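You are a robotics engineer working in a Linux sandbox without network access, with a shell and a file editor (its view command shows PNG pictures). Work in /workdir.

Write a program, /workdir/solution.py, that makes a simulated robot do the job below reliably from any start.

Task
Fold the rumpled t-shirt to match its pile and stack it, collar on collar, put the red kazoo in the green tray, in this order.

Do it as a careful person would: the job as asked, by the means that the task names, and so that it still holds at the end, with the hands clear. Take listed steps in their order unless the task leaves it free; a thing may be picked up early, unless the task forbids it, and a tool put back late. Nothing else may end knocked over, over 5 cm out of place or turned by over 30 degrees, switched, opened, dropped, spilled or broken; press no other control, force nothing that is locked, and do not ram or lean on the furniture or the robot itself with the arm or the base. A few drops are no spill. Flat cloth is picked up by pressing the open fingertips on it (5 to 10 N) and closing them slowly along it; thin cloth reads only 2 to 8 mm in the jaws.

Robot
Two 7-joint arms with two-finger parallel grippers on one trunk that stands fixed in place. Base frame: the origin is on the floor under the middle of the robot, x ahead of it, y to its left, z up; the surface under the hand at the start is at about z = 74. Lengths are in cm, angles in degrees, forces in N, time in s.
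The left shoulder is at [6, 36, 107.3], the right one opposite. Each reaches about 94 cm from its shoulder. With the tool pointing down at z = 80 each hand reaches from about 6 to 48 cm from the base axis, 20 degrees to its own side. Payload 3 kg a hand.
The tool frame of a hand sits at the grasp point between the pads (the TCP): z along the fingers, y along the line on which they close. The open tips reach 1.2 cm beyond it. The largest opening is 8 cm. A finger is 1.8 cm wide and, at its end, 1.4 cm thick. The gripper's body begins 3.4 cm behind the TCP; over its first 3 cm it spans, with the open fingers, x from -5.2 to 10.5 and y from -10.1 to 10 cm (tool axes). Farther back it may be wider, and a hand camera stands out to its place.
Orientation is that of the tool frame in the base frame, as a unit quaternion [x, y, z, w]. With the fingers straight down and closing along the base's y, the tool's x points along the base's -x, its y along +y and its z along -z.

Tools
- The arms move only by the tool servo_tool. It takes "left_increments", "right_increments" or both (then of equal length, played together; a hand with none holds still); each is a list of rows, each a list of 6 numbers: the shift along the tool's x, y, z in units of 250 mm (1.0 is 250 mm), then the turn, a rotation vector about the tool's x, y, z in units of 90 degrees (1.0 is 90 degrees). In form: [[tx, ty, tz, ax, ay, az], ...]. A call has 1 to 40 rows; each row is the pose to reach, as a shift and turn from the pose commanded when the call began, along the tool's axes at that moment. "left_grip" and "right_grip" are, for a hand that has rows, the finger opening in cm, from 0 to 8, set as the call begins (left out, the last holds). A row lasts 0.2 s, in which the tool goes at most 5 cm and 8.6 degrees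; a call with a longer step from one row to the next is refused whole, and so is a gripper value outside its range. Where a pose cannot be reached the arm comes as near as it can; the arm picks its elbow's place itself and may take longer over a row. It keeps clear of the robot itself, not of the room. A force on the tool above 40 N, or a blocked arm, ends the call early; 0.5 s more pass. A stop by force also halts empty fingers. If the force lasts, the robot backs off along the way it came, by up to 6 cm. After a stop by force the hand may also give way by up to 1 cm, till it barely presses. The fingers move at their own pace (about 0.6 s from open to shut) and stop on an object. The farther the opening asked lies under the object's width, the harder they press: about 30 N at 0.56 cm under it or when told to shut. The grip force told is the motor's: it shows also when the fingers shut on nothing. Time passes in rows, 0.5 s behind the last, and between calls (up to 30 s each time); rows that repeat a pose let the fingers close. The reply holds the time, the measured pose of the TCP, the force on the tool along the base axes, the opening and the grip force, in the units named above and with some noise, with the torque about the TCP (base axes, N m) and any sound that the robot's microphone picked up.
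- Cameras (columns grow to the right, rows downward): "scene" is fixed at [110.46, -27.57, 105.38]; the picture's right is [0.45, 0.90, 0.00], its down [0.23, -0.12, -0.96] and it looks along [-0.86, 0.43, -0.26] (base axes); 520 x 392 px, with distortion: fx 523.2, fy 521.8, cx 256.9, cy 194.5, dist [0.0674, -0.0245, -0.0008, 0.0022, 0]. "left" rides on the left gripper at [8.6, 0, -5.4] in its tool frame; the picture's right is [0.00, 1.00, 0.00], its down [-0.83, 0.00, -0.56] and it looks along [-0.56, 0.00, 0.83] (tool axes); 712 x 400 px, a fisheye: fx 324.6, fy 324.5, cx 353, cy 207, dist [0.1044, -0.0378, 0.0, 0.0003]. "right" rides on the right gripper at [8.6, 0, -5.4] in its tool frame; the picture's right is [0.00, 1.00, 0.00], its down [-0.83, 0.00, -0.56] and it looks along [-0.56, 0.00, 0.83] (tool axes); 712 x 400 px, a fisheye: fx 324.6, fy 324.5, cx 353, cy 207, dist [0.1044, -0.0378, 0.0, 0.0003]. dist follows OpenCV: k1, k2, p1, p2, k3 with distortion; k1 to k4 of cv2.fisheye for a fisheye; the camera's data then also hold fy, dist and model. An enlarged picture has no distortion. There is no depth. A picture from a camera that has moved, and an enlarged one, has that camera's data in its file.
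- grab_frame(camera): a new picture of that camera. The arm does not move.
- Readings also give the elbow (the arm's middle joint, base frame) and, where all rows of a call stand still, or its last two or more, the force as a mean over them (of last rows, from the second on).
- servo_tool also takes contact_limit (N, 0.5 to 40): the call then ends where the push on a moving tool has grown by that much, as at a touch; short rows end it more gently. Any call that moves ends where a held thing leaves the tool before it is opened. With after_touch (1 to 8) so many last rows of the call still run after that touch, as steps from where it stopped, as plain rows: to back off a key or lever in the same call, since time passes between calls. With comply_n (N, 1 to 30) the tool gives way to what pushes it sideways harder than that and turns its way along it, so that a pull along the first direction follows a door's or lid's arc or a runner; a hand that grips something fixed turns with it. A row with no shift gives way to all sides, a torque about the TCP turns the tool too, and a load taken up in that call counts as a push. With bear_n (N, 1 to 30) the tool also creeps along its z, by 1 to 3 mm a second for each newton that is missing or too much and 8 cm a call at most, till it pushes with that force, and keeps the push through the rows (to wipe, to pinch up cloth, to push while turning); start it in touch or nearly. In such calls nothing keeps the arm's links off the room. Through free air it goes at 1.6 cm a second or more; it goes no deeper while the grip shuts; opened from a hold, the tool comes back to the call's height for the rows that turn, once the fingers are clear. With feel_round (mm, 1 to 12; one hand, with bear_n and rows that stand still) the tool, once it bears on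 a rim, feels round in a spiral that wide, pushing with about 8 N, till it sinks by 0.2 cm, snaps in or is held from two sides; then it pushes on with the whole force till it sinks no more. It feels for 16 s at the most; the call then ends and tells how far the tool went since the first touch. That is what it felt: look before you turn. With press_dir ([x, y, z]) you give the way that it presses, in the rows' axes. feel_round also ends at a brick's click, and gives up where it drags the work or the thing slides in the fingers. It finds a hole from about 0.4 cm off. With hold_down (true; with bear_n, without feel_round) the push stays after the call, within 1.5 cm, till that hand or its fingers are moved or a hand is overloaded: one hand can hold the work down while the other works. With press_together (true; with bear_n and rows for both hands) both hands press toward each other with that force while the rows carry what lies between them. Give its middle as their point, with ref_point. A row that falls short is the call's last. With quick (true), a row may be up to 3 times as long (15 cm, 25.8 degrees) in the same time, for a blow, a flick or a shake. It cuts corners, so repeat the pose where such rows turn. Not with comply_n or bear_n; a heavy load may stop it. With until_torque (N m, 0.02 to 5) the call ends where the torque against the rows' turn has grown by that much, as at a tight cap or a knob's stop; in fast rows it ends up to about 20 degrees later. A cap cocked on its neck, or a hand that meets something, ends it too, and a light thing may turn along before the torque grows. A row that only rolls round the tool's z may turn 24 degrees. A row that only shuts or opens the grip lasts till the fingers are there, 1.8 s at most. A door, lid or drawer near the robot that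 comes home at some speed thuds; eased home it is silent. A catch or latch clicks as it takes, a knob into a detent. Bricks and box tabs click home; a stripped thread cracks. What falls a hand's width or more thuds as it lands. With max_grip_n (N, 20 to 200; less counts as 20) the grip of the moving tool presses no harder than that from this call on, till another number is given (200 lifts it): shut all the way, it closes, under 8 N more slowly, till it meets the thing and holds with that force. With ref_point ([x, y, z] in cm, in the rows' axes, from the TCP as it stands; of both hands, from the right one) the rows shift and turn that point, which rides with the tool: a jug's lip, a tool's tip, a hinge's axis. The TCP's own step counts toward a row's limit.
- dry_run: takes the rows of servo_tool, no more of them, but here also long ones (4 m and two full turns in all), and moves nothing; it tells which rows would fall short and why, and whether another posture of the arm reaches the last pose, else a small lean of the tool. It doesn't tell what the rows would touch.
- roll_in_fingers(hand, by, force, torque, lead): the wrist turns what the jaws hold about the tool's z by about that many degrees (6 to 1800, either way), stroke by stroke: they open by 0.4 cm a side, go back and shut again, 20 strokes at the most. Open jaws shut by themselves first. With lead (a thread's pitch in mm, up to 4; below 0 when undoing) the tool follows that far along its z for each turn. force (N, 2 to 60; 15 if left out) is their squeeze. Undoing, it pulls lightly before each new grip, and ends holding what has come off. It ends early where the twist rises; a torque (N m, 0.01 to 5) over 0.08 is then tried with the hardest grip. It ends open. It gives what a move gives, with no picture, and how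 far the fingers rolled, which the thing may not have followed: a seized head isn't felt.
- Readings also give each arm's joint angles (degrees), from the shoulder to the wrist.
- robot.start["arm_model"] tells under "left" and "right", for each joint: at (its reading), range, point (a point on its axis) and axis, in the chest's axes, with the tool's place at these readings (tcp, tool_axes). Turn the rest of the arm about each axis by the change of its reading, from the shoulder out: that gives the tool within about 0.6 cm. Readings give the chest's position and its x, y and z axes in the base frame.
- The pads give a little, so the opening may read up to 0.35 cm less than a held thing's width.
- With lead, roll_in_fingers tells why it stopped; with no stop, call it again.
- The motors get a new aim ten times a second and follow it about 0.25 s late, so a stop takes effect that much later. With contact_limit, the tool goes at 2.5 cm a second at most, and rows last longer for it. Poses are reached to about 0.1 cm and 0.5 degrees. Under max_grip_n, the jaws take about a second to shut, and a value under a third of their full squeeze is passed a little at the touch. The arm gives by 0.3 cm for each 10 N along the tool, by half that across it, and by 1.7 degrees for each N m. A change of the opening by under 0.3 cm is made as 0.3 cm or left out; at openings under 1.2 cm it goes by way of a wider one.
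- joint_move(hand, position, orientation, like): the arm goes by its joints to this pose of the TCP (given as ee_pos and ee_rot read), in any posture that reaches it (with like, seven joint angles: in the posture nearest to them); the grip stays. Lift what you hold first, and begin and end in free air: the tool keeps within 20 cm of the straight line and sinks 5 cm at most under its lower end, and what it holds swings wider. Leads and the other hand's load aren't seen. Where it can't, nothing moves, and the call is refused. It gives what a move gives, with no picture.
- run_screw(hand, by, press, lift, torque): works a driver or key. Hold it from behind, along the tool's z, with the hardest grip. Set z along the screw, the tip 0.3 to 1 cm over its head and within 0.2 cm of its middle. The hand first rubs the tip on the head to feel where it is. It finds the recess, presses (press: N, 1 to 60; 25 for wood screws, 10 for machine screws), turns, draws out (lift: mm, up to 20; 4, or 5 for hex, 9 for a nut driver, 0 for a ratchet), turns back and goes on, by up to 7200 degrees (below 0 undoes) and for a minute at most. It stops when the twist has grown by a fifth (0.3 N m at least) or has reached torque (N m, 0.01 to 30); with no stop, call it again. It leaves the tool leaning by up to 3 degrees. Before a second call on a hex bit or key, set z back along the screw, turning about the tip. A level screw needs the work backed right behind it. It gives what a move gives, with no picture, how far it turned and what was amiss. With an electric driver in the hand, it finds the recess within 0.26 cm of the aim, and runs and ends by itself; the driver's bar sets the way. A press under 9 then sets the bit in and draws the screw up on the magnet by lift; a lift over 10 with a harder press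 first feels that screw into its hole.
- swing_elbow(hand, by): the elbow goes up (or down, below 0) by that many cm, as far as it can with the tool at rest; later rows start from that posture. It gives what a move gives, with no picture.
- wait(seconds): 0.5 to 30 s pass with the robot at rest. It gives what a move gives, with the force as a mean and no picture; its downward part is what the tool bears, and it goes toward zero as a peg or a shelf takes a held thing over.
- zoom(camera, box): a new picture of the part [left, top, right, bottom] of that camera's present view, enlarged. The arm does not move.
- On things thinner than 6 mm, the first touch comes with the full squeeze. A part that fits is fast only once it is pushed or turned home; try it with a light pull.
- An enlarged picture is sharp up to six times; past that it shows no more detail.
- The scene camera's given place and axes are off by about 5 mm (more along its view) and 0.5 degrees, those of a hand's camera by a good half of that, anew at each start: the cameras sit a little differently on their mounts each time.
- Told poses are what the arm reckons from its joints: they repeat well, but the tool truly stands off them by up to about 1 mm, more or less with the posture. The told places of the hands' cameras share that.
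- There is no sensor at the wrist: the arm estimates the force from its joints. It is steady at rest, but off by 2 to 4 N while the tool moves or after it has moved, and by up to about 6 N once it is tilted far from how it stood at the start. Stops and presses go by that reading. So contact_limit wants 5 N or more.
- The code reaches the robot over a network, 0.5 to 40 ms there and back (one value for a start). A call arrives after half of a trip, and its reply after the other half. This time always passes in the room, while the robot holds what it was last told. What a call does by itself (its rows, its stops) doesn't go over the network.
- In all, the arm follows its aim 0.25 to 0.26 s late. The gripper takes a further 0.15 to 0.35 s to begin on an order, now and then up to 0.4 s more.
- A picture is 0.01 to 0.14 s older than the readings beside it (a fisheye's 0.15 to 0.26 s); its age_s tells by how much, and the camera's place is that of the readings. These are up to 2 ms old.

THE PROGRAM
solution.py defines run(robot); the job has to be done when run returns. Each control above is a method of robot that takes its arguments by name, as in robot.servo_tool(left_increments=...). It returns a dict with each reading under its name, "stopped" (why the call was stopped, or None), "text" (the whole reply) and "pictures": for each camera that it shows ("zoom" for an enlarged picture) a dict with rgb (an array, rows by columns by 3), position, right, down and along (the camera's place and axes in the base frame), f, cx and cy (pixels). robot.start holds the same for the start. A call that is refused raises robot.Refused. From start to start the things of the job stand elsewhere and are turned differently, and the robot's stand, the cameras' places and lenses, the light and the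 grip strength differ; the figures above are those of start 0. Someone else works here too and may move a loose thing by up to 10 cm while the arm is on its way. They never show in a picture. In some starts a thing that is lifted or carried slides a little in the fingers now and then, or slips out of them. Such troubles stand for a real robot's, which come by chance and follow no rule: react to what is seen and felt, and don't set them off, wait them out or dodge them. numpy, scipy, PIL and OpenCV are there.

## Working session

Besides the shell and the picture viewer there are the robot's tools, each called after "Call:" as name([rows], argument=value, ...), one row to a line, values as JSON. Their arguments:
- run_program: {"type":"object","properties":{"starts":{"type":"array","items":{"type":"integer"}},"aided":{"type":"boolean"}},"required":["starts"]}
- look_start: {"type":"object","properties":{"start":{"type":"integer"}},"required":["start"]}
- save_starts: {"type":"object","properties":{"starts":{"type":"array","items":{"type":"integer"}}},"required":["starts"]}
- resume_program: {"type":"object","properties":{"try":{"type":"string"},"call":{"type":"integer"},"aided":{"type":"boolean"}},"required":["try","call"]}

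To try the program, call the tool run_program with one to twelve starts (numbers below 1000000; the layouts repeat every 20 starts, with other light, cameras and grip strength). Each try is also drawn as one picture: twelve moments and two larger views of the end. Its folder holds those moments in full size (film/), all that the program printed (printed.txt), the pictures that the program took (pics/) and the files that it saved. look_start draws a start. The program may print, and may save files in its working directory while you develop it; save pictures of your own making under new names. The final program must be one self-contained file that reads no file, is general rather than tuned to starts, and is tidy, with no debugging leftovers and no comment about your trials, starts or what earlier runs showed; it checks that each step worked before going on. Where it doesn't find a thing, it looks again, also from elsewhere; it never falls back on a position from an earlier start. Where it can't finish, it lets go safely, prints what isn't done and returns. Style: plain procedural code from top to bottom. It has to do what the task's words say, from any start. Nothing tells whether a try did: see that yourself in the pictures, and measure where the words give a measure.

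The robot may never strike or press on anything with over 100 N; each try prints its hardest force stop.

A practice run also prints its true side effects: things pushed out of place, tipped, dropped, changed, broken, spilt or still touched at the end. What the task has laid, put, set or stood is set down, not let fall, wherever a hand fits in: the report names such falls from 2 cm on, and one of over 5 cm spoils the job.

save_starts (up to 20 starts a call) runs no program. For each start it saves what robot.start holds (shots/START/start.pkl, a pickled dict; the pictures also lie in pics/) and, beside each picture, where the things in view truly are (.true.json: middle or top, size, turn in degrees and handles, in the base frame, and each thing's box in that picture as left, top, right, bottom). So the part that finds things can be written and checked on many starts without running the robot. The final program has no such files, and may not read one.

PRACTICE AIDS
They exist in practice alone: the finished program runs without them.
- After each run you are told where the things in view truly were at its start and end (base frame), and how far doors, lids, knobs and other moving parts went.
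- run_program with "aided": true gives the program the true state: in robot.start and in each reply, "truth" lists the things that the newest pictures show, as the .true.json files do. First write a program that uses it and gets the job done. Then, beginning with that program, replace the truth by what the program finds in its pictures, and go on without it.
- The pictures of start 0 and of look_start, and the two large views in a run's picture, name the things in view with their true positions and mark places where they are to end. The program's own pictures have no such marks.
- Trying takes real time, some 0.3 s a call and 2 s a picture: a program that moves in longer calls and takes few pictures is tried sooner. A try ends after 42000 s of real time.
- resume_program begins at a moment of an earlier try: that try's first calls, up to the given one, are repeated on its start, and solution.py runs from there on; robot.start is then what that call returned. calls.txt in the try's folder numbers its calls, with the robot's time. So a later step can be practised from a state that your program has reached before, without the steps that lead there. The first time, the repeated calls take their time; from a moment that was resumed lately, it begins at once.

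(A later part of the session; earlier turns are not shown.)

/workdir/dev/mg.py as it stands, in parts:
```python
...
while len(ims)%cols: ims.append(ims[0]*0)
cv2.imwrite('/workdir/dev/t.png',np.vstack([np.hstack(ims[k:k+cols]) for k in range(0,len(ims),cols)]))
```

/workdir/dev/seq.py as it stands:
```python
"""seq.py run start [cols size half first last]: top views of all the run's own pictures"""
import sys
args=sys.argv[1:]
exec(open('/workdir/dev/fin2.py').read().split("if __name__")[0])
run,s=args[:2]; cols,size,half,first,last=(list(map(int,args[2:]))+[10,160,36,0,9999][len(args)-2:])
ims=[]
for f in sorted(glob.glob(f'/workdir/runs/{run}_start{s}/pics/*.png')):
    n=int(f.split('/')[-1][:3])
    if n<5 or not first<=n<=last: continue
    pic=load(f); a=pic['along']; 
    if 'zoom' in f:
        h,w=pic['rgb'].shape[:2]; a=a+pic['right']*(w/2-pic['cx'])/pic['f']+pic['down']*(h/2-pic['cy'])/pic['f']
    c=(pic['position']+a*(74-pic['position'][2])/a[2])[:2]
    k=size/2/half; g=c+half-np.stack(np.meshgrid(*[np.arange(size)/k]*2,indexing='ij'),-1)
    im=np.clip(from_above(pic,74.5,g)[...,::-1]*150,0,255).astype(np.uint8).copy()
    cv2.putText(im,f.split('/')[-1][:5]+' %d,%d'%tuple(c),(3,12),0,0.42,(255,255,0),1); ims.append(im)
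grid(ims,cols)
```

Call:
run_program(starts=[1007,1009,1000,1002,1004,1005,1010,1014,1015,1019,1027,1029], aided=false)

```text
start 1007: the program ran to its end; ended at 498 s after 210 calls; force stops 0; side effects: none; picture: runs/028_start1007/film.png
truly, at the start (base frame, cm): orange t-shirt middle [53.3, -16.7, 76.8], its own corners (two of the hem, then the upper outer ends) [[48.4, -12.3, 74.2], [47.2, -21.4, 74.2], [48.7, -25.1, 74.1], [53.0, -7.4, 74.1]], the middle of its top edge [61.3, -23.0, 74.2], 20% lying open; red kazoo middle [50.5, 21.0, 75.3], turned -90.0 degrees; green tray top [40.0, 15.1, 74.5], turned -76.0 degrees; blue kazoo middle [57.1, 16.9, 75.3], turned -97.0 degrees; green tray middle [40.0, 15.1, 75.2], turned -76.0 degrees; folded orange t-shirt middle [46.6, -49.6, 77.9], turned -58.0 degrees; folded orange t-shirt middle [47.4, -49.7, 75.8], turned -61.0 degrees; shirt board middle [47.4, -49.5, 74.4], turned -59.0 degrees
truly, at the end (base frame, cm): orange t-shirt middle [46.7, -50.4, 80.2], its own corners (two of the hem, then the upper outer ends) [[54.5, -45.6, 79.5], [55.3, -49.7, 79.9], [48.9, -46.5, 79.9], [52.0, -54.0, 80.7]], the middle of its top edge [56.3, -45.5, 79.1], 27% lying open; red kazoo middle [39.8, 14.9, 75.8], turned -75.0 degrees; green tray top [40.0, 15.1, 74.5], turned -76.0 degrees; folded orange t-shirt middle [46.6, -49.6, 77.9], turned -58.0 degrees; folded orange t-shirt middle [47.4, -49.8, 75.8], turned -61.0 degrees; shirt board middle [47.4, -49.5, 74.4], turned -59.0 degrees; green tray middle [40.0, 15.1, 75.2], turned -76.0 degrees; blue kazoo middle [57.0, 17.1, 75.3], turned -98.0 degrees

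start 1009: the program ran to its end; ended at 280 s after 121 calls; force stops 0; side effects: none; picture: runs/028_start1009/film.png
truly, at the start (base frame, cm): orange t-shirt middle [50.2, -6.3, 76.7], its own corners (two of the hem, then the upper outer ends) [[50.5, -5.3, 74.1], [46.2, -9.2, 74.1], [43.2, -11.9, 74.2], [57.1, -0.2, 74.1]], the middle of its top edge [39.5, -7.5, 74.3], 24% lying open; red kazoo middle [44.9, 26.8, 75.3], turned -70.0 degrees; green tray top [32.0, 22.8, 74.5], turned -71.0 degrees; blue kazoo middle [54.5, 28.2, 75.3], turned -83.0 degrees; folded orange t-shirt middle [42.3, -36.2, 77.9], turned -72.0 degrees; folded orange t-shirt middle [43.0, -36.5, 75.8], turned -74.0 degrees; shirt board middle [43.0, -36.3, 74.4], turned -73.0 degrees; green tray middle [32.0, 22.8, 75.2], turned -71.0 degrees
truly, at the end (base frame, cm): orange t-shirt middle [40.7, -36.4, 80.3], its own corners (two of the hem, then the upper outer ends) [[44.6, -25.5, 80.7], [48.2, -33.6, 80.0], [42.9, -33.3, 79.4], [42.4, -39.3, 81.2]], the middle of its top edge [50.8, -32.0, 79.4], 27% lying open; red kazoo middle [31.6, 22.6, 75.8], turned -75.0 degrees; green tray top [32.1, 22.7, 74.5], turned -71.0 degrees; folded orange t-shirt middle [42.3, -36.2, 77.9], turned -72.0 degrees; folded orange t-shirt middle [43.0, -36.5, 75.8], turned -74.0 degrees; shirt board middle [43.0, -36.3, 74.4], turned -73.0 degrees; blue kazoo middle [54.2, 28.3, 75.3], turned -87.0 degrees; green tray middle [32.1, 22.7, 75.2], turned -71.0 degrees

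start 1000: the program ran to its end; ended at 442 s after 186 calls; force stops 1, the hardest at 40 N; side effects: none; picture: runs/028_start1000/film.png
truly, at the start (base frame, cm): orange t-shirt middle [54.5, -11.5, 76.8], its own corners (two of the hem, then the upper outer ends) [[56.6, -5.3, 74.2], [47.7, -7.8, 74.2], [44.9, -10.6, 74.1], [62.9, -7.5, 74.1]], the middle of its top edge [51.8, -21.4, 74.2], 20% lying open; red kazoo middle [51.7, 24.0, 75.3], turned 79.0 degrees; green tray top [36.9, 21.5, 74.5], turned -88.0 degrees; blue kazoo middle [57.5, 24.2, 75.3], turned -96.0 degrees; folded orange t-shirt middle [51.6, -49.2, 77.9], turned -99.0 degrees; folded orange t-shirt middle [52.1, -49.9, 75.8], turned -102.0 degrees; green tray middle [36.9, 21.5, 75.2], turned -88.0 degrees; shirt board middle [52.2, -49.7, 74.4], turned -100.0 degrees
truly, at the end (base frame, cm): orange t-shirt middle [52.0, -49.9, 80.2], its own corners (two of the hem, then the upper outer ends) [[61.9, -49.2, 79.7], [59.1, -53.5, 79.9], [57.1, -48.4, 79.8], [53.7, -53.8, 80.7]], the middle of its top edge [62.5, -52.4, 79.0], 27% lying open; red kazoo middle [36.5, 22.0, 75.8], turned 89.0 degrees; green tray top [36.9, 21.5, 74.5], turned -88.0 degrees; folded orange t-shirt middle [51.6, -49.2, 77.9], turned -99.0 degrees; folded orange t-shirt middle [52.1, -49.9, 75.8], turned -102.0 degrees; green tray middle [36.9, 21.5, 75.2], turned -88.0 degrees; shirt board middle [52.2, -49.7, 74.4], turned -100.0 degrees; blue kazoo middle [57.5, 24.2, 75.3], turned -96.0 degrees

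start 1002: the program ran to its end; ended at 408 s after 178 calls; force stops 0; side effects: none; picture: runs/028_start1002/film.png
truly, at the start (base frame, cm): orange t-shirt middle [64.8, -31.0, 76.7], its own corners (two of the hem, then the upper outer ends) [[64.9, -30.0, 74.1], [61.8, -34.9, 74.1], [59.5, -38.2, 74.2], [70.0, -23.4, 74.1]], the middle of its top edge [54.9, -34.9, 74.3], 24% lying open; red kazoo middle [59.6, 5.9, 75.3], turned 67.0 degrees; green tray top [45.9, 5.9, 74.5], turned -84.0 degrees; green tray middle [45.9, 5.9, 75.2], turned -84.0 degrees; blue kazoo middle [68.5, 4.3, 75.3], turned -120.0 degrees
truly, at the end (base frame, cm): orange t-shirt middle [55.3, -71.8, 80.3], its own corners (two of the hem, then the upper outer ends) [[64.4, -70.7, 79.6], [61.5, -77.1, 79.8], [58.5, -69.3, 81.2], [58.2, -75.9, 79.9]], the middle of its top edge [66.3, -75.6, 79.1], 28% lying open; red kazoo middle [46.0, 5.8, 75.8], turned 96.0 degrees; green tray top [45.9, 5.9, 74.5], turned -84.0 degrees
truly, parts that move: yellow mailer left inner wall turns from 90 (shut) to 0 (open) degrees: 0 at the start, 0 to 0 on the way, 0 at the end

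start 1004: the program ran to its end; ended at 196 s after 90 calls; force stops 0; side effects: none; picture: runs/028_start1004/film.png
truly, at the start (base frame, cm): orange t-shirt middle [55.0, -11.1, 76.7], its own corners (two of the hem, then the upper outer ends) [[55.2, -10.1, 74.1], [51.5, -14.6, 74.1], [48.9, -17.7, 74.2], [60.9, -4.1, 74.1]], the middle of its top edge [44.6, -13.9, 74.3], 24% lying open; red kazoo middle [48.5, 29.0, 75.3], turned 107.0 degrees; green tray top [35.1, 20.1, 74.5], turned -92.0 degrees; blue kazoo middle [56.3, 23.6, 75.3], turned -109.0 degrees; green tray middle [35.1, 20.1, 75.2], turned -92.0 degrees; folded orange t-shirt middle [49.3, -48.8, 77.9], turned -56.0 degrees; folded orange t-shirt middle [50.1, -48.9, 75.8], turned -59.0 degrees; shirt board middle [50.0, -48.7, 74.4], turned -58.0 degrees
truly, at the end (base frame, cm): orange t-shirt middle [48.7, -49.9, 80.1], its own corners (two of the hem, then the upper outer ends) [[53.6, -43.2, 79.8], [55.5, -49.0, 79.8], [51.1, -42.0, 80.0], [52.6, -51.1, 80.3]], the middle of its top edge [59.8, -43.8, 79.0], 29% lying open; red kazoo middle [34.6, 19.5, 75.8], turned 91.0 degrees; green tray top [35.1, 20.1, 74.5], turned -92.0 degrees; folded orange t-shirt middle [49.3, -48.8, 77.9], turned -56.0 degrees; folded orange t-shirt middle [50.1, -48.9, 75.8], turned -59.0 degrees; shirt board middle [50.0, -48.7, 74.4], turned -58.0 degrees; green tray middle [35.1, 20.1, 75.2], turned -92.0 degrees; blue kazoo middle [56.3, 23.6, 75.3], turned -109.0 degrees

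start 1005: the program ran to its end; ended at 348 s after 146 calls; force stops 0; side effects: none; picture: runs/028_start1005/film.png
truly, at the start (base frame, cm): orange t-shirt middle [53.0, -13.9, 76.7], its own corners (two of the hem, then the upper outer ends) [[52.9, -15.0, 74.1], [56.4, -10.3, 74.1], [58.9, -7.2, 74.2], [47.4, -21.1, 74.1]], the middle of its top edge [63.3, -10.8, 74.3], 24% lying open; red kazoo middle [49.8, 19.9, 75.3], turned 109.0 degrees; green tray top [36.5, 20.1, 74.5], turned -97.0 degrees; blue kazoo middle [59.7, 25.3, 75.3], turned -92.0 degrees; folded orange t-shirt middle [49.0, -52.7, 77.9], turned -58.0 degrees; folded orange t-shirt middle [49.8, -52.9, 75.8], turned -60.0 degrees; shirt board middle [49.8, -52.7, 74.4], turned -59.0 degrees; green tray middle [36.5, 20.1, 75.2], turned -97.0 degrees
truly, at the end (base frame, cm): orange t-shirt middle [48.2, -53.6, 80.3], its own corners (two of the hem, then the upper outer ends) [[54.0, -48.7, 80.0], [55.5, -49.6, 80.6], [52.1, -60.3, 79.3], [53.9, -55.9, 81.1]], the middle of its top edge [58.2, -48.3, 79.1], 26% lying open; red kazoo middle [36.6, 20.4, 75.8], turned 82.0 degrees; green tray top [36.5, 20.1, 74.5], turned -98.0 degrees; folded orange t-shirt middle [49.0, -52.8, 77.9], turned -58.0 degrees; folded orange t-shirt middle [49.8, -52.9, 75.8], turned -60.0 degrees; shirt board middle [49.8, -52.7, 74.4], turned -59.0 degrees; green tray middle [36.5, 20.1, 75.2], turned -98.0 degrees; blue kazoo middle [59.7, 25.3, 75.3], turned -92.0 degrees

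start 1010: the program ran to its end; ended at 229 s after 101 calls; force stops 0; side effects: none; picture: runs/028_start1010/film.png
truly, at the start (base frame, cm): orange t-shirt middle [60.2, -11.3, 76.7], its own corners (two of the hem, then the upper outer ends) [[60.6, -10.3, 74.1], [56.2, -14.2, 74.1], [53.1, -16.8, 74.2], [67.2, -5.3, 74.1]], the middle of its top edge [49.5, -12.4, 74.3], 24% lying open; red kazoo middle [54.1, 23.5, 75.3], turned -86.0 degrees; green tray top [41.0, 20.8, 74.5], turned -83.0 degrees; blue kazoo middle [63.7, 22.7, 75.3], turned -93.0 degrees; green tray middle [41.0, 20.8, 75.2], turned -83.0 degrees; folded orange t-shirt middle [51.9, -49.5, 77.9], turned -70.0 degrees; folded orange t-shirt middle [52.7, -49.8, 75.8], turned -72.0 degrees; shirt board middle [52.7, -49.6, 74.4], turned -71.0 degrees
truly, at the end (base frame, cm): orange t-shirt middle [51.5, -49.9, 80.3], its own corners (two of the hem, then the upper outer ends) [[57.0, -42.6, 80.1], [59.5, -51.2, 79.8], [56.2, -46.9, 79.5], [55.6, -54.2, 80.3]], the middle of its top edge [61.9, -46.8, 79.1], 29% lying open; red kazoo middle [41.1, 21.2, 75.8], turned -82.0 degrees; green tray top [41.0, 20.8, 74.5], turned -83.0 degrees; folded orange t-shirt middle [51.9, -49.5, 77.9], turned -70.0 degrees; folded orange t-shirt middle [52.7, -49.8, 75.8], turned -72.0 degrees; green tray middle [41.0, 20.8, 75.2], turned -83.0 degrees; shirt board middle [52.7, -49.6, 74.4], turned -71.0 degrees; blue kazoo middle [63.7, 22.7, 75.3], turned -93.0 degrees

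start 1014: the program ran to its end; ended at 470 s after 196 calls; force stops 0; side effects: none; picture: runs/028_start1014/film.png
truly, at the start (base frame, cm): orange t-shirt middle [53.1, -6.9, 76.8], its own corners (two of the hem, then the upper outer ends) [[47.1, -4.2, 74.2], [48.7, -13.3, 74.2], [51.3, -16.4, 74.1], [49.9, 1.8, 74.1]], the middle of its top edge [62.6, -10.5, 74.2], 20% lying open; red kazoo middle [48.7, 33.0, 75.3], turned -45.0 degrees; green tray top [36.2, 29.8, 74.5], turned -85.0 degrees; blue kazoo middle [59.2, 30.7, 75.3], turned -96.0 degrees; green tray middle [36.2, 29.8, 75.2], turned -85.0 degrees; folded orange t-shirt middle [46.9, -37.7, 77.9], turned -83.0 degrees; folded orange t-shirt middle [47.6, -38.2, 75.8], turned -86.0 degrees; shirt board middle [47.6, -38.0, 74.4], turned -84.0 degrees
truly, at the end (base frame, cm): orange t-shirt middle [45.9, -37.7, 80.2], its own corners (two of the hem, then the upper outer ends) [[53.4, -33.8, 79.9], [53.5, -37.2, 80.5], [49.2, -34.2, 79.9], [49.4, -39.6, 81.2]], the middle of its top edge [56.5, -38.2, 79.1], 29% lying open; red kazoo middle [36.2, 29.9, 75.8], turned -86.0 degrees; green tray top [36.2, 29.8, 74.5], turned -85.0 degrees; folded orange t-shirt middle [46.8, -37.7, 77.9], turned -83.0 degrees; folded orange t-shirt middle [47.6, -38.2, 75.8], turned -86.0 degrees; shirt board middle [47.6, -38.0, 74.4], turned -84.0 degrees; green tray middle [36.2, 29.8, 75.2], turned -85.0 degrees; blue kazoo middle [59.3, 30.7, 75.3], turned -96.0 degrees

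start 1015: the program ran to its end; ended at 237 s after 104 calls; force stops 0; side effects: none; picture: runs/028_start1015/film.png
truly, at the start (base frame, cm): orange t-shirt middle [48.3, -13.3, 76.8], its own corners (two of the hem, then the upper outer ends) [[44.7, -18.8, 74.2], [53.9, -18.7, 74.2], [57.3, -16.6, 74.1], [39.1, -15.0, 74.1]], the middle of its top edge [53.4, -4.5, 74.2], 20% lying open; red kazoo middle [46.0, 25.6, 75.3], turned -96.0 degrees; green tray top [33.9, 25.2, 74.5], turned -109.0 degrees; blue kazoo middle [54.8, 25.2, 75.3], turned -92.0 degrees; green tray middle [33.9, 25.2, 75.2], turned -109.0 degrees; folded orange t-shirt middle [44.3, -50.9, 77.9], turned -83.0 degrees; folded orange t-shirt middle [44.9, -51.3, 75.8], turned -85.0 degrees; shirt board middle [45.0, -51.1, 74.4], turned -84.0 degrees
truly, at the end (base frame, cm): orange t-shirt middle [43.1, -50.5, 80.2], its own corners (two of the hem, then the upper outer ends) [[51.2, -47.8, 80.0], [52.3, -50.0, 80.3], [45.3, -49.0, 80.1], [48.2, -53.9, 80.4]], the middle of its top edge [53.6, -48.9, 79.4], 27% lying open; red kazoo middle [34.0, 25.4, 75.8], turned -109.0 degrees; green tray top [34.0, 25.2, 74.5], turned -109.0 degrees; folded orange t-shirt middle [44.3, -50.9, 77.9], turned -83.0 degrees; folded orange t-shirt middle [44.9, -51.3, 75.8], turned -85.0 degrees; green tray middle [34.0, 25.2, 75.2], turned -109.0 degrees; shirt board middle [45.0, -51.1, 74.4], turned -84.0 degrees; blue kazoo middle [54.8, 25.2, 75.3], turned -92.0 degrees

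start 1019: the program ran to its end; ended at 218 s after 104 calls; force stops 0; side effects: none; picture: runs/028_start1019/film.png
truly, at the start (base frame, cm): orange t-shirt middle [58.3, -16.0, 76.7], its own corners (two of the hem, then the upper outer ends) [[57.5, -15.3, 74.1], [59.7, -20.7, 74.1], [61.0, -24.5, 74.2], [55.1, -7.4, 74.1]], the middle of its top edge [55.7, -26.4, 74.3], 24% lying open; red kazoo middle [56.6, 22.0, 75.3], turned 110.0 degrees; green tray top [43.6, 17.3, 74.5], turned -73.0 degrees; folded orange t-shirt middle [52.8, -48.6, 77.9], turned -70.0 degrees; blue kazoo middle [64.7, 21.5, 75.3], turned -101.0 degrees; folded orange t-shirt middle [53.6, -48.9, 75.8], turned -72.0 degrees; shirt board middle [53.6, -48.7, 74.4], turned -71.0 degrees; green tray middle [43.6, 17.3, 75.2], turned -73.0 degrees
truly, at the end (base frame, cm): orange t-shirt middle [52.1, -48.6, 80.3], its own corners (two of the hem, then the upper outer ends) [[58.0, -44.8, 79.5], [61.6, -48.1, 79.5], [51.7, -58.7, 80.1], [54.3, -49.5, 80.3]], the middle of its top edge [64.1, -46.7, 79.1], 28% lying open; red kazoo middle [43.8, 17.7, 75.8], turned 108.0 degrees; green tray top [43.6, 17.3, 74.5], turned -73.0 degrees; folded orange t-shirt middle [52.8, -48.6, 77.9], turned -70.0 degrees; folded orange t-shirt middle [53.6, -48.9, 75.8], turned -72.0 degrees; shirt board middle [53.5, -48.7, 74.4], turned -71.0 degrees; green tray middle [43.6, 17.3, 75.2], turned -73.0 degrees; blue kazoo middle [64.7, 21.5, 75.3], turned -101.0 degrees

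start 1027: the program ran to its end; ended at 222 s after 99 calls; force stops 0; side effects: none; picture: runs/028_start1027/film.png
truly, at the start (base frame, cm): orange t-shirt middle [53.3, -16.7, 76.8], its own corners (two of the hem, then the upper outer ends) [[48.4, -12.3, 74.2], [47.2, -21.4, 74.2], [48.7, -25.1, 74.1], [53.0, -7.4, 74.1]], the middle of its top edge [61.3, -23.0, 74.2], 20% lying open; red kazoo middle [50.5, 21.0, 75.3], turned -90.0 degrees; green tray top [40.0, 15.1, 74.5], turned -76.0 degrees; blue kazoo middle [57.1, 16.9, 75.3], turned -97.0 degrees; green tray middle [40.0, 15.1, 75.2], turned -76.0 degrees; folded orange t-shirt middle [46.6, -49.6, 77.9], turned -58.0 degrees; folded orange t-shirt middle [47.4, -49.7, 75.8], turned -61.0 degrees; shirt board middle [47.4, -49.5, 74.4], turned -59.0 degrees
truly, at the end (base frame, cm): orange t-shirt middle [45.9, -49.7, 80.2], its own corners (two of the hem, then the upper outer ends) [[52.9, -44.0, 80.1], [54.3, -45.2, 80.0], [46.1, -45.4, 80.4], [50.3, -49.7, 80.9]], the middle of its top edge [55.2, -45.0, 80.1], 26% lying open; red kazoo middle [39.6, 15.1, 75.8], turned -76.0 degrees; green tray top [40.0, 15.1, 74.5], turned -76.0 degrees; folded orange t-shirt middle [46.6, -49.6, 77.9], turned -58.0 degrees; folded orange t-shirt middle [47.4, -49.8, 75.8], turned -61.0 degrees; shirt board middle [47.4, -49.5, 74.4], turned -59.0 degrees; green tray middle [40.0, 15.1, 75.2], turned -76.0 degrees; blue kazoo middle [57.1, 16.9, 75.3], turned -96.0 degrees

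start 1029: the program ran to its end; ended at 512 s after 215 calls; force stops 0; side effects: none; picture: runs/028_start1029/film.png
truly, at the start (base frame, cm): orange t-shirt middle [50.2, -6.3, 76.7], its own corners (two of the hem, then the upper outer ends) [[50.5, -5.3, 74.1], [46.2, -9.2, 74.1], [43.2, -11.9, 74.2], [57.1, -0.2, 74.1]], the middle of its top edge [39.5, -7.5, 74.3], 24% lying open; red kazoo middle [44.9, 26.8, 75.3], turned -70.0 degrees; green tray top [32.0, 22.8, 74.5], turned -71.0 degrees; blue kazoo middle [54.5, 28.2, 75.3], turned -83.0 degrees; folded orange t-shirt middle [42.3, -36.2, 77.9], turned -72.0 degrees; folded orange t-shirt middle [43.0, -36.5, 75.8], turned -74.0 degrees; shirt board middle [43.0, -36.3, 74.4], turned -73.0 degrees; green tray middle [32.0, 22.8, 75.2], turned -71.0 degrees
truly, at the end (base frame, cm): orange t-shirt middle [42.6, -36.0, 80.2], its own corners (two of the hem, then the upper outer ends) [[49.0, -30.2, 79.8], [53.2, -35.4, 79.5], [45.6, -33.8, 79.9], [46.4, -38.5, 79.9]], the middle of its top edge [53.1, -34.9, 80.7], 27% lying open; red kazoo middle [31.1, 23.3, 75.8], turned -77.0 degrees; green tray top [31.5, 23.2, 74.5], turned -74.0 degrees; folded orange t-shirt middle [42.2, -36.2, 77.9], turned -72.0 degrees; folded orange t-shirt middle [43.0, -36.5, 75.8], turned -74.0 degrees; shirt board middle [43.0, -36.3, 74.4], turned -73.0 degrees; blue kazoo middle [54.5, 28.2, 75.3], turned -83.0 degrees; green tray middle [31.5, 23.2, 75.2], turned -74.0 degrees
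```

```bash
cd /workdir; cmp solution.py old/final_028.py; S="1007,1009,1000,1002,1004,1005,1010,1014,1015,1019,1027,1029"; for s in $(echo $S | tr ',' ' '); do echo "== $s: $(cat runs/028_start$s/printed.txt)"; done; python dev/st.py 028=$S | tail -12; python dev/col.py 028=$S | head -12; python dev/fin2.py 028 $S; cp dev/t.png dev/t_fin.png
```

```text
== 1007: 
== 1009: 
== 1000: 
== 1002: 
== 1004: 
== 1005: 
== 1010: 
== 1014: 
== 1015: 
== 1019: 
== 1027: 
== 1029: 
    1007 stick [1.2 0.3 0.5 0.4] -4 sq 0.91 size [-0.2  1.8] over 1.4  pile [0.9 0.4 0.5 0.5] 0.92
    1009 stick [1.1 0.3 0.9 0.6] 4 sq 0.90 size [0.3 1.9] over 1.6  pile [0.8 0.3 0.5 0.5] 0.92
    1000 stick [1.1 0.5 0.4 1.2] -4 sq 0.87 size [0.4 2.1] over 1.8  pile [1.  0.4 0.4 0.5] 0.92
    1002 stick [0.9 0.2 0.5 0.5] 2 sq 0.92 size [-0.1  1.4] over 1.3  pile [0.9 0.4 0.5 0.6] 0.91
    1004 stick [1.3 0.1 0.9 0.3] -4 sq 0.90 size [1.5 0.9] over 1.1  pile [0.9 0.3 0.5 0.5] 0.92
    1005 stick [1.3 0.3 0.3 0.3] 2 sq 0.91 size [ 0.4 -0.1] over 0.2  pile [0.9 0.4 0.6 0.4] 0.92
    1010 stick [1.3 0.5 0.5 0.6] -4 sq 0.89 size [0.4 2.2] over 1.4  pile [0.9 0.4 0.4 0.6] 0.92
    1014 stick [1.1 0.3 0.5 0.8] 0 sq 0.90 size [-0.3  1.5] over 0.8  pile [0.9 0.4 0.3 0.5] 0.93
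    1015 stick [1.3 0.4 0.3 0.4] 4 sq 0.91 size [1.  1.4] over 1.5  pile [0.9 0.4 0.4 0.5] 0.92
    1019 stick [0.9 0.4 0.5 0.6] -4 sq 0.92 size [0.1 2.5] over 1.3  pile [0.9 0.3 0.3 0.7] 0.92
    1027 stick [1.4 0.3 0.2 0.2] 2 sq 0.91 size [-0.1  0.2] over 0.4  pile [1.  0.3 0.3 0.6] 0.92
    1029 stick [0.9 0.5 0.4 0.7] 0 sq 0.91 size [-0.1  1.6] over 1.1  pile [0.9 0.3 0.5 0.4] 0.92
1007 packet dir   34 label   0.9 collar   1.2 skew   1.3 wide  18.1 long  22.8 | label   1.0 collar   0.9 skew  -0.2 wide  19.6 long  22.7
1009 packet dir   30 label   0.2 collar   0.1 skew  -0.4 wide  19.0 long  22.0 | label  -0.3 collar   0.0 skew   1.6 wide  19.7 long  21.7
1000 packet dir   38 label   0.9 collar   1.4 skew   2.1 wide  18.2 long  22.7 | label   0.8 collar   0.9 skew   0.3 wide  20.2 long  23.3
1002 packet dir -119 label   0.1 collar  -0.7 skew  -3.7 wide  20.0 long  22.0 | label  -0.7 collar  -1.8 skew  -5.3 wide  20.2 long  22.4
1004 packet dir   90 label   0.5 collar   1.5 skew   5.0 wide  19.0 long  21.0 | label  -0.5 collar   0.3 skew   3.8 wide  19.1 long  24.5
1005 packet dir  112 label   0.9 collar   1.6 skew   3.2 wide  17.7 long  23.1 | label   0.5 collar   0.5 skew  -0.1 wide  18.4 long  23.0
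1010 packet dir   99 label   1.3 collar   1.4 skew   0.4 wide  18.8 long  23.1 | label   1.0 collar   1.3 skew   1.5 wide  20.0 long  23.2
1014 packet dir   26 label   0.1 collar  -0.2 skew  -1.3 wide  19.0 long  22.4 | label  -0.7 collar  -0.9 skew  -1.0 wide  20.6 long  22.8
1015 packet dir   40 label   0.9 collar   1.0 skew   0.7 wide  19.1 long  21.1 | label   0.6 collar   1.0 skew   2.0 wide  19.8 long  22.9
1019 packet dir   39 label  -0.4 collar  -0.8 skew  -1.9 wide  18.9 long  22.2 | label  -0.8 collar  -0.0 skew   3.7 wide  20.0 long  22.8
1027 packet dir   42 label   0.0 collar  -0.4 skew  -2.0 wide  17.9 long  20.8 | label  -0.4 collar  -0.6 skew  -0.9 wide  18.5 long  22.4
1029 packet dir -148 label  -0.5 collar  -0.4 skew   0.5 wide  19.3 long  20.4 | label  -1.3 collar  -1.0 skew   1.3 wide  19.9 long  22.5
1007 pile [ 46.4 -49.5] 32 22.3 18.7 top 78.2 moved [-0. -0.] 0 beyond: collar 0.5 fold -0.4 left 0.4 right 1.4
1009 pile [ 42.1 -37. ] 18 21.6 18.3 top 79.4 moved [-0.1 -0. ] 0 beyond: collar -0.3 fold 0.1 left 1.4 right 0.1
1000 pile [ 51.5 -50.1] -8 22.5 19.2 top 77.9 moved [-0.1 -0. ] 0 beyond: collar 1.6 fold -0.9 left 0.5 right 2.1
1002 pile [ 56.2 -72.4] -15 22.3 18.8 top 78.2 moved [-0.1  0. ] 0 beyond: collar -0.3 fold 0.4 left 1.3 right 0.2
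1004 pile [ 48.9 -48.7] 33 22.3 18.8 top 78.3 moved [-0.1  0. ] 0 beyond: collar 1.2 fold 0.5 left -0.2 right 1.2
1005 pile [ 48.6 -52.9] 32 22.1 18.6 top 78.4 moved [-0.1  0.2] -1 beyond: collar 0.6 fold -0.1 left -0.3 right 0.1
1010 pile [ 51.9 -49.5] 21 22.3 18.6 top 78.7 moved [ 0.  -0.1] 2 beyond: collar 0.7 fold -0.0 left 0.7 right 1.4
1014 pile [ 47.1 -37.9] 8 22.5 19.1 top 77.9 moved [-0.1 -0.1] 1 beyond: collar 0.0 fold 0.1 left 0.9 right 1.0
1015 pile [ 44.2 -51.3] 8 22.4 19.0 top 78.3 moved [-0.  -0.1] 0 beyond: collar 0.6 fold 0.6 left 1.7 right 0.1
1019 pile [ 52.2 -48.9] 20 22.1 18.7 top 78.7 moved [-0.3  0.1] -1 beyond: collar 0.8 fold -0.6 left 1.1 right 1.3
1027 pile [ 46.2 -50. ] 32 22.2 18.7 top 78.1 moved [-0.1  0. ] -1 beyond: collar 0.5 fold -0.6 left 0.3 right -0.2
1029 pile [ 42.2 -36.2] 18 21.8 18.5 top 79.0 moved [-0.2  0.2] 0 beyond: collar 0.9 fold -1.2 left 0.4 right 1.0
```

View /workdir/dev/t_fin.png

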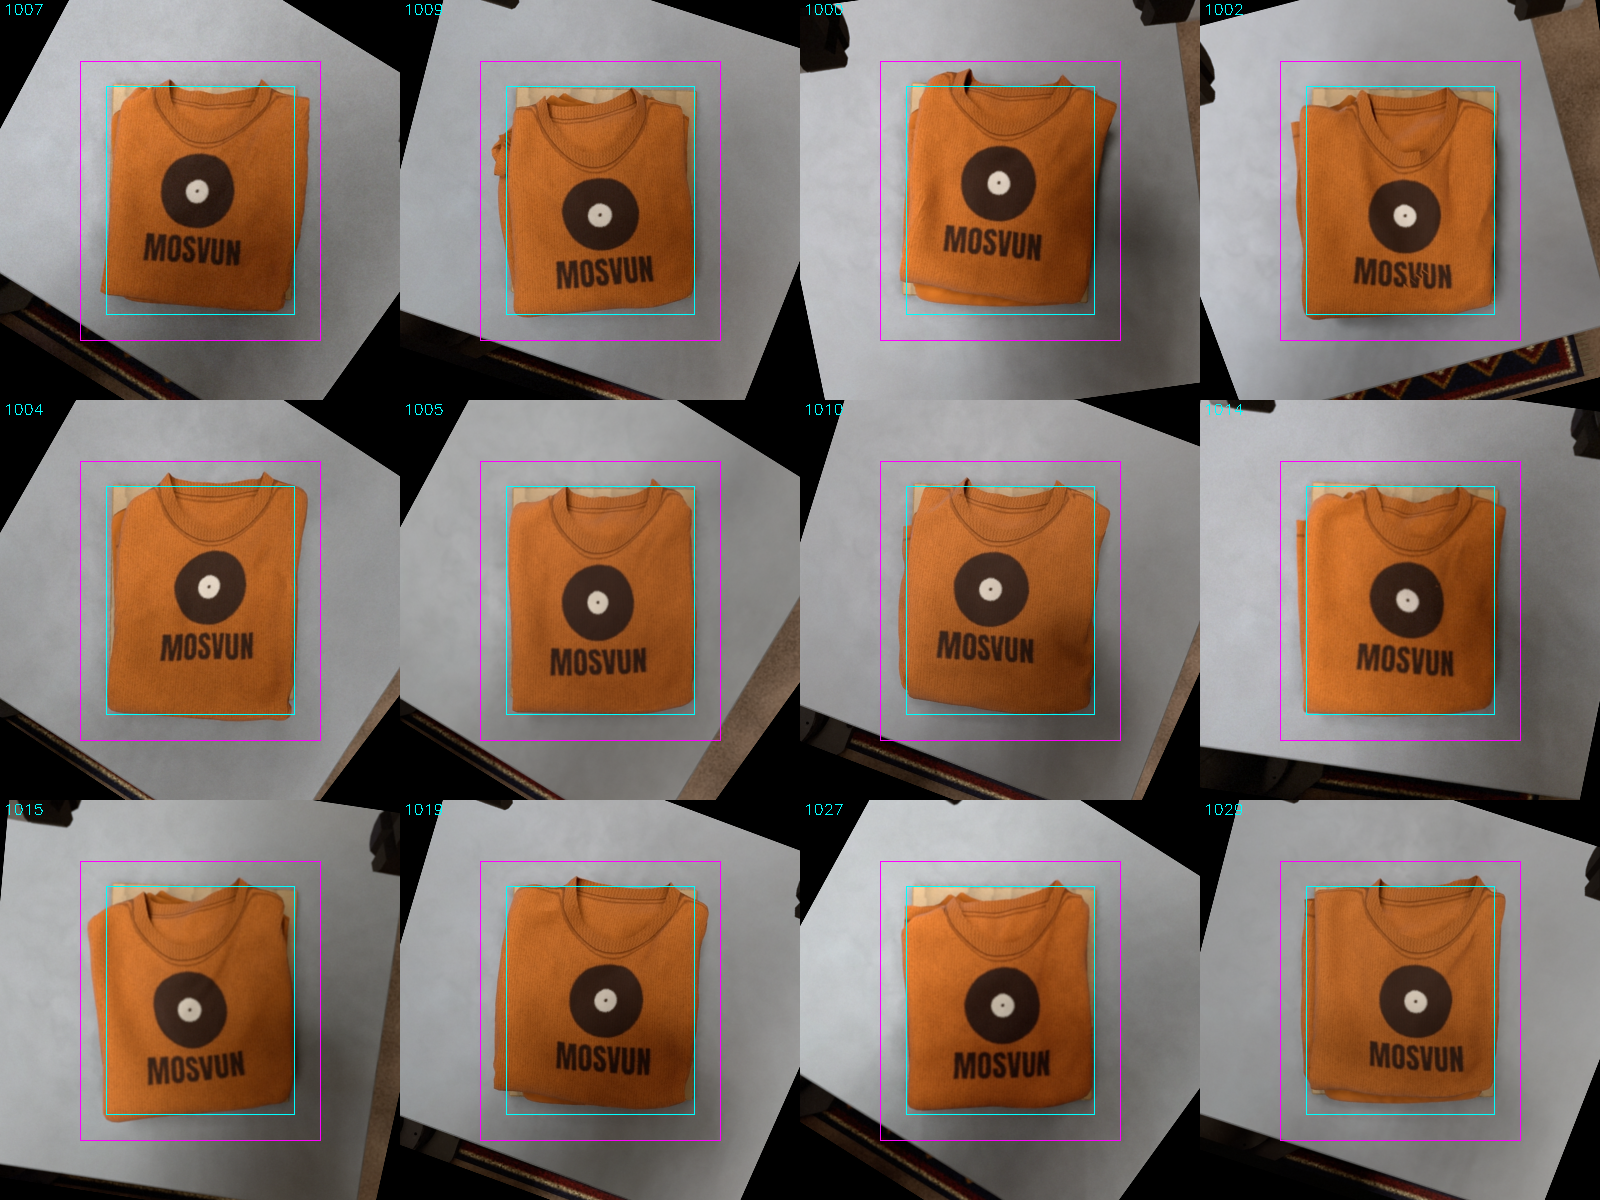

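```bash
cd /workdir && for s in 1007 1000 1002 1005 1014 1029; do python dev/seq.py 028 $s 15 130 36; cp dev/t.png dev/s_$s.png; done; python - <<'EOF'
import cv2,numpy as np
ims=[]
for s in (1007,1000,1002,1005,1014,1029):
    im=cv2.imread(f'/workdir/dev/s_{s}.png'); bar=np.zeros((16,im.shape[1],3),np.uint8); cv2.putText(bar,str(s),(3,13),0,0.5,(255,255,255),1); ims+=[bar,im]
cv2.imwrite('/workdir/dev/t.png',np.vstack(ims))
EOF
for s in 1007 1009 1000 1002 1004 1005 1010 1014 1015 1019 1027 1029; do last=$(ls runs/028_start$s/pics/*_zoom.png | tail -1 | xargs basename | cut -c1-3); echo $s pictures after stacking: $(ls runs/028_start$s/pics/*.png | xargs -n1 basename | awk -v l=$last 'substr($0,1,3)+0>l+0' | tr '\n' ' '); done
```

```text
1007 pictures after stacking: 227_left.png 229_left.png 239_left.png 241_left.png 249_left.png
1009 pictures after stacking: 137_left.png 139_left.png 149_left.png 151_left.png
1000 pictures after stacking: 209_left.png 211_left.png 221_left.png 223_left.png
1002 pictures after stacking: 200_left.png 202_left.png 212_left.png 214_left.png
1004 pictures after stacking: 097_left.png 100_left.png 112_left.png 114_left.png
1005 pictures after stacking: 165_left.png 167_left.png 177_left.png 179_left.png
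1010 pictures after stacking: 111_left.png 114_left.png 124_left.png 126_left.png
1014 pictures after stacking: 220_left.png 222_left.png 231_left.png 234_left.png
1015 pictures after stacking: 115_left.png 117_left.png 128_left.png 130_left.png
1019 pictures after stacking: 114_left.png 116_left.png 128_left.png 130_left.png
1027 pictures after stacking: 109_left.png 111_left.png 121_left.png 124_left.png
1029 pictures after stacking: 234_left.png 236_left.png 242_left.png 244_left.png 254_left.png 256_left.png
```

View /workdir/dev/t.png

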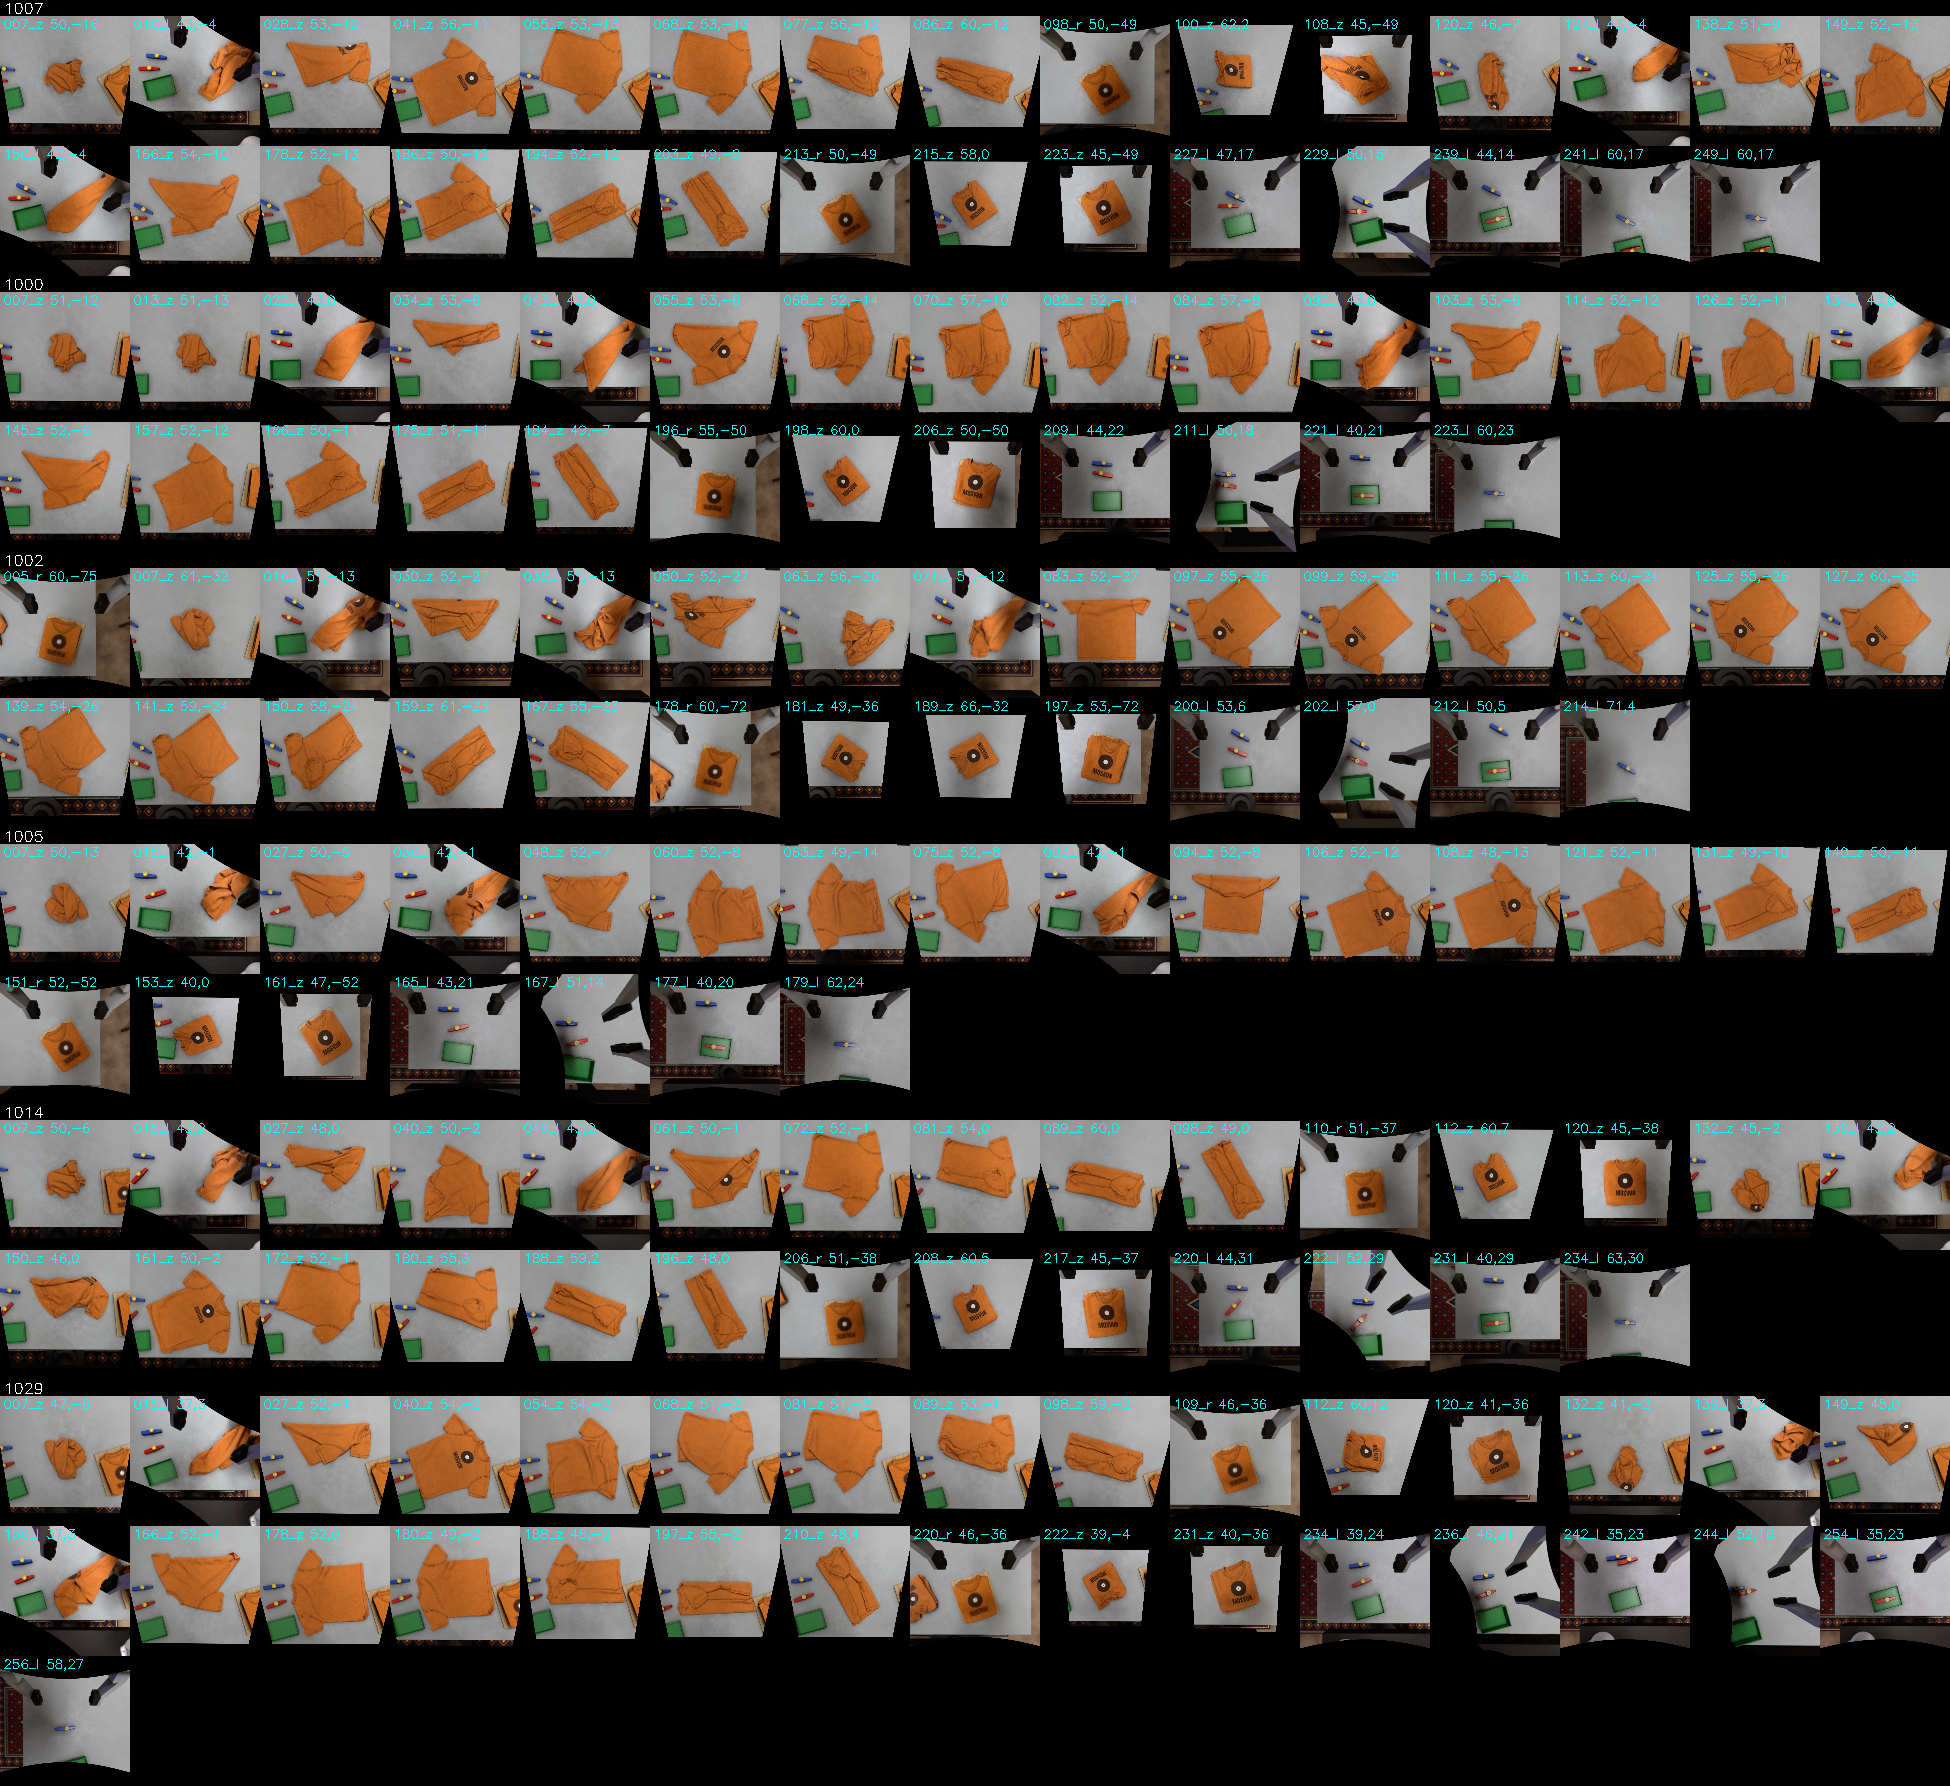

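```bash
cd /workdir && cmp solution.py runs/028_start1029/solution.py && echo "same file as last run"; grep -n -E "open\(|pickle|import os|truth|note\(|# dev|imread|imwrite|TODO|print\(" solution.py; python -m pyflakes solution.py 2>&1 | head; awk 'length>120' solution.py | wc -l
```

```text
same file as last run
359:def read_print(picture, z, region):
423:    printed = read_print(picture, top, patch)
1208:    printed = read_print(picture, TABLE + 2.4, found[0]) if found else None
1319:    printed = read_print(picture, z, found[0]) if found else None
1580:        print(f"Stopped: {error}. Not done: {'; '.join(to_do)}.")
python3.13: No module named pyflakes
0
```

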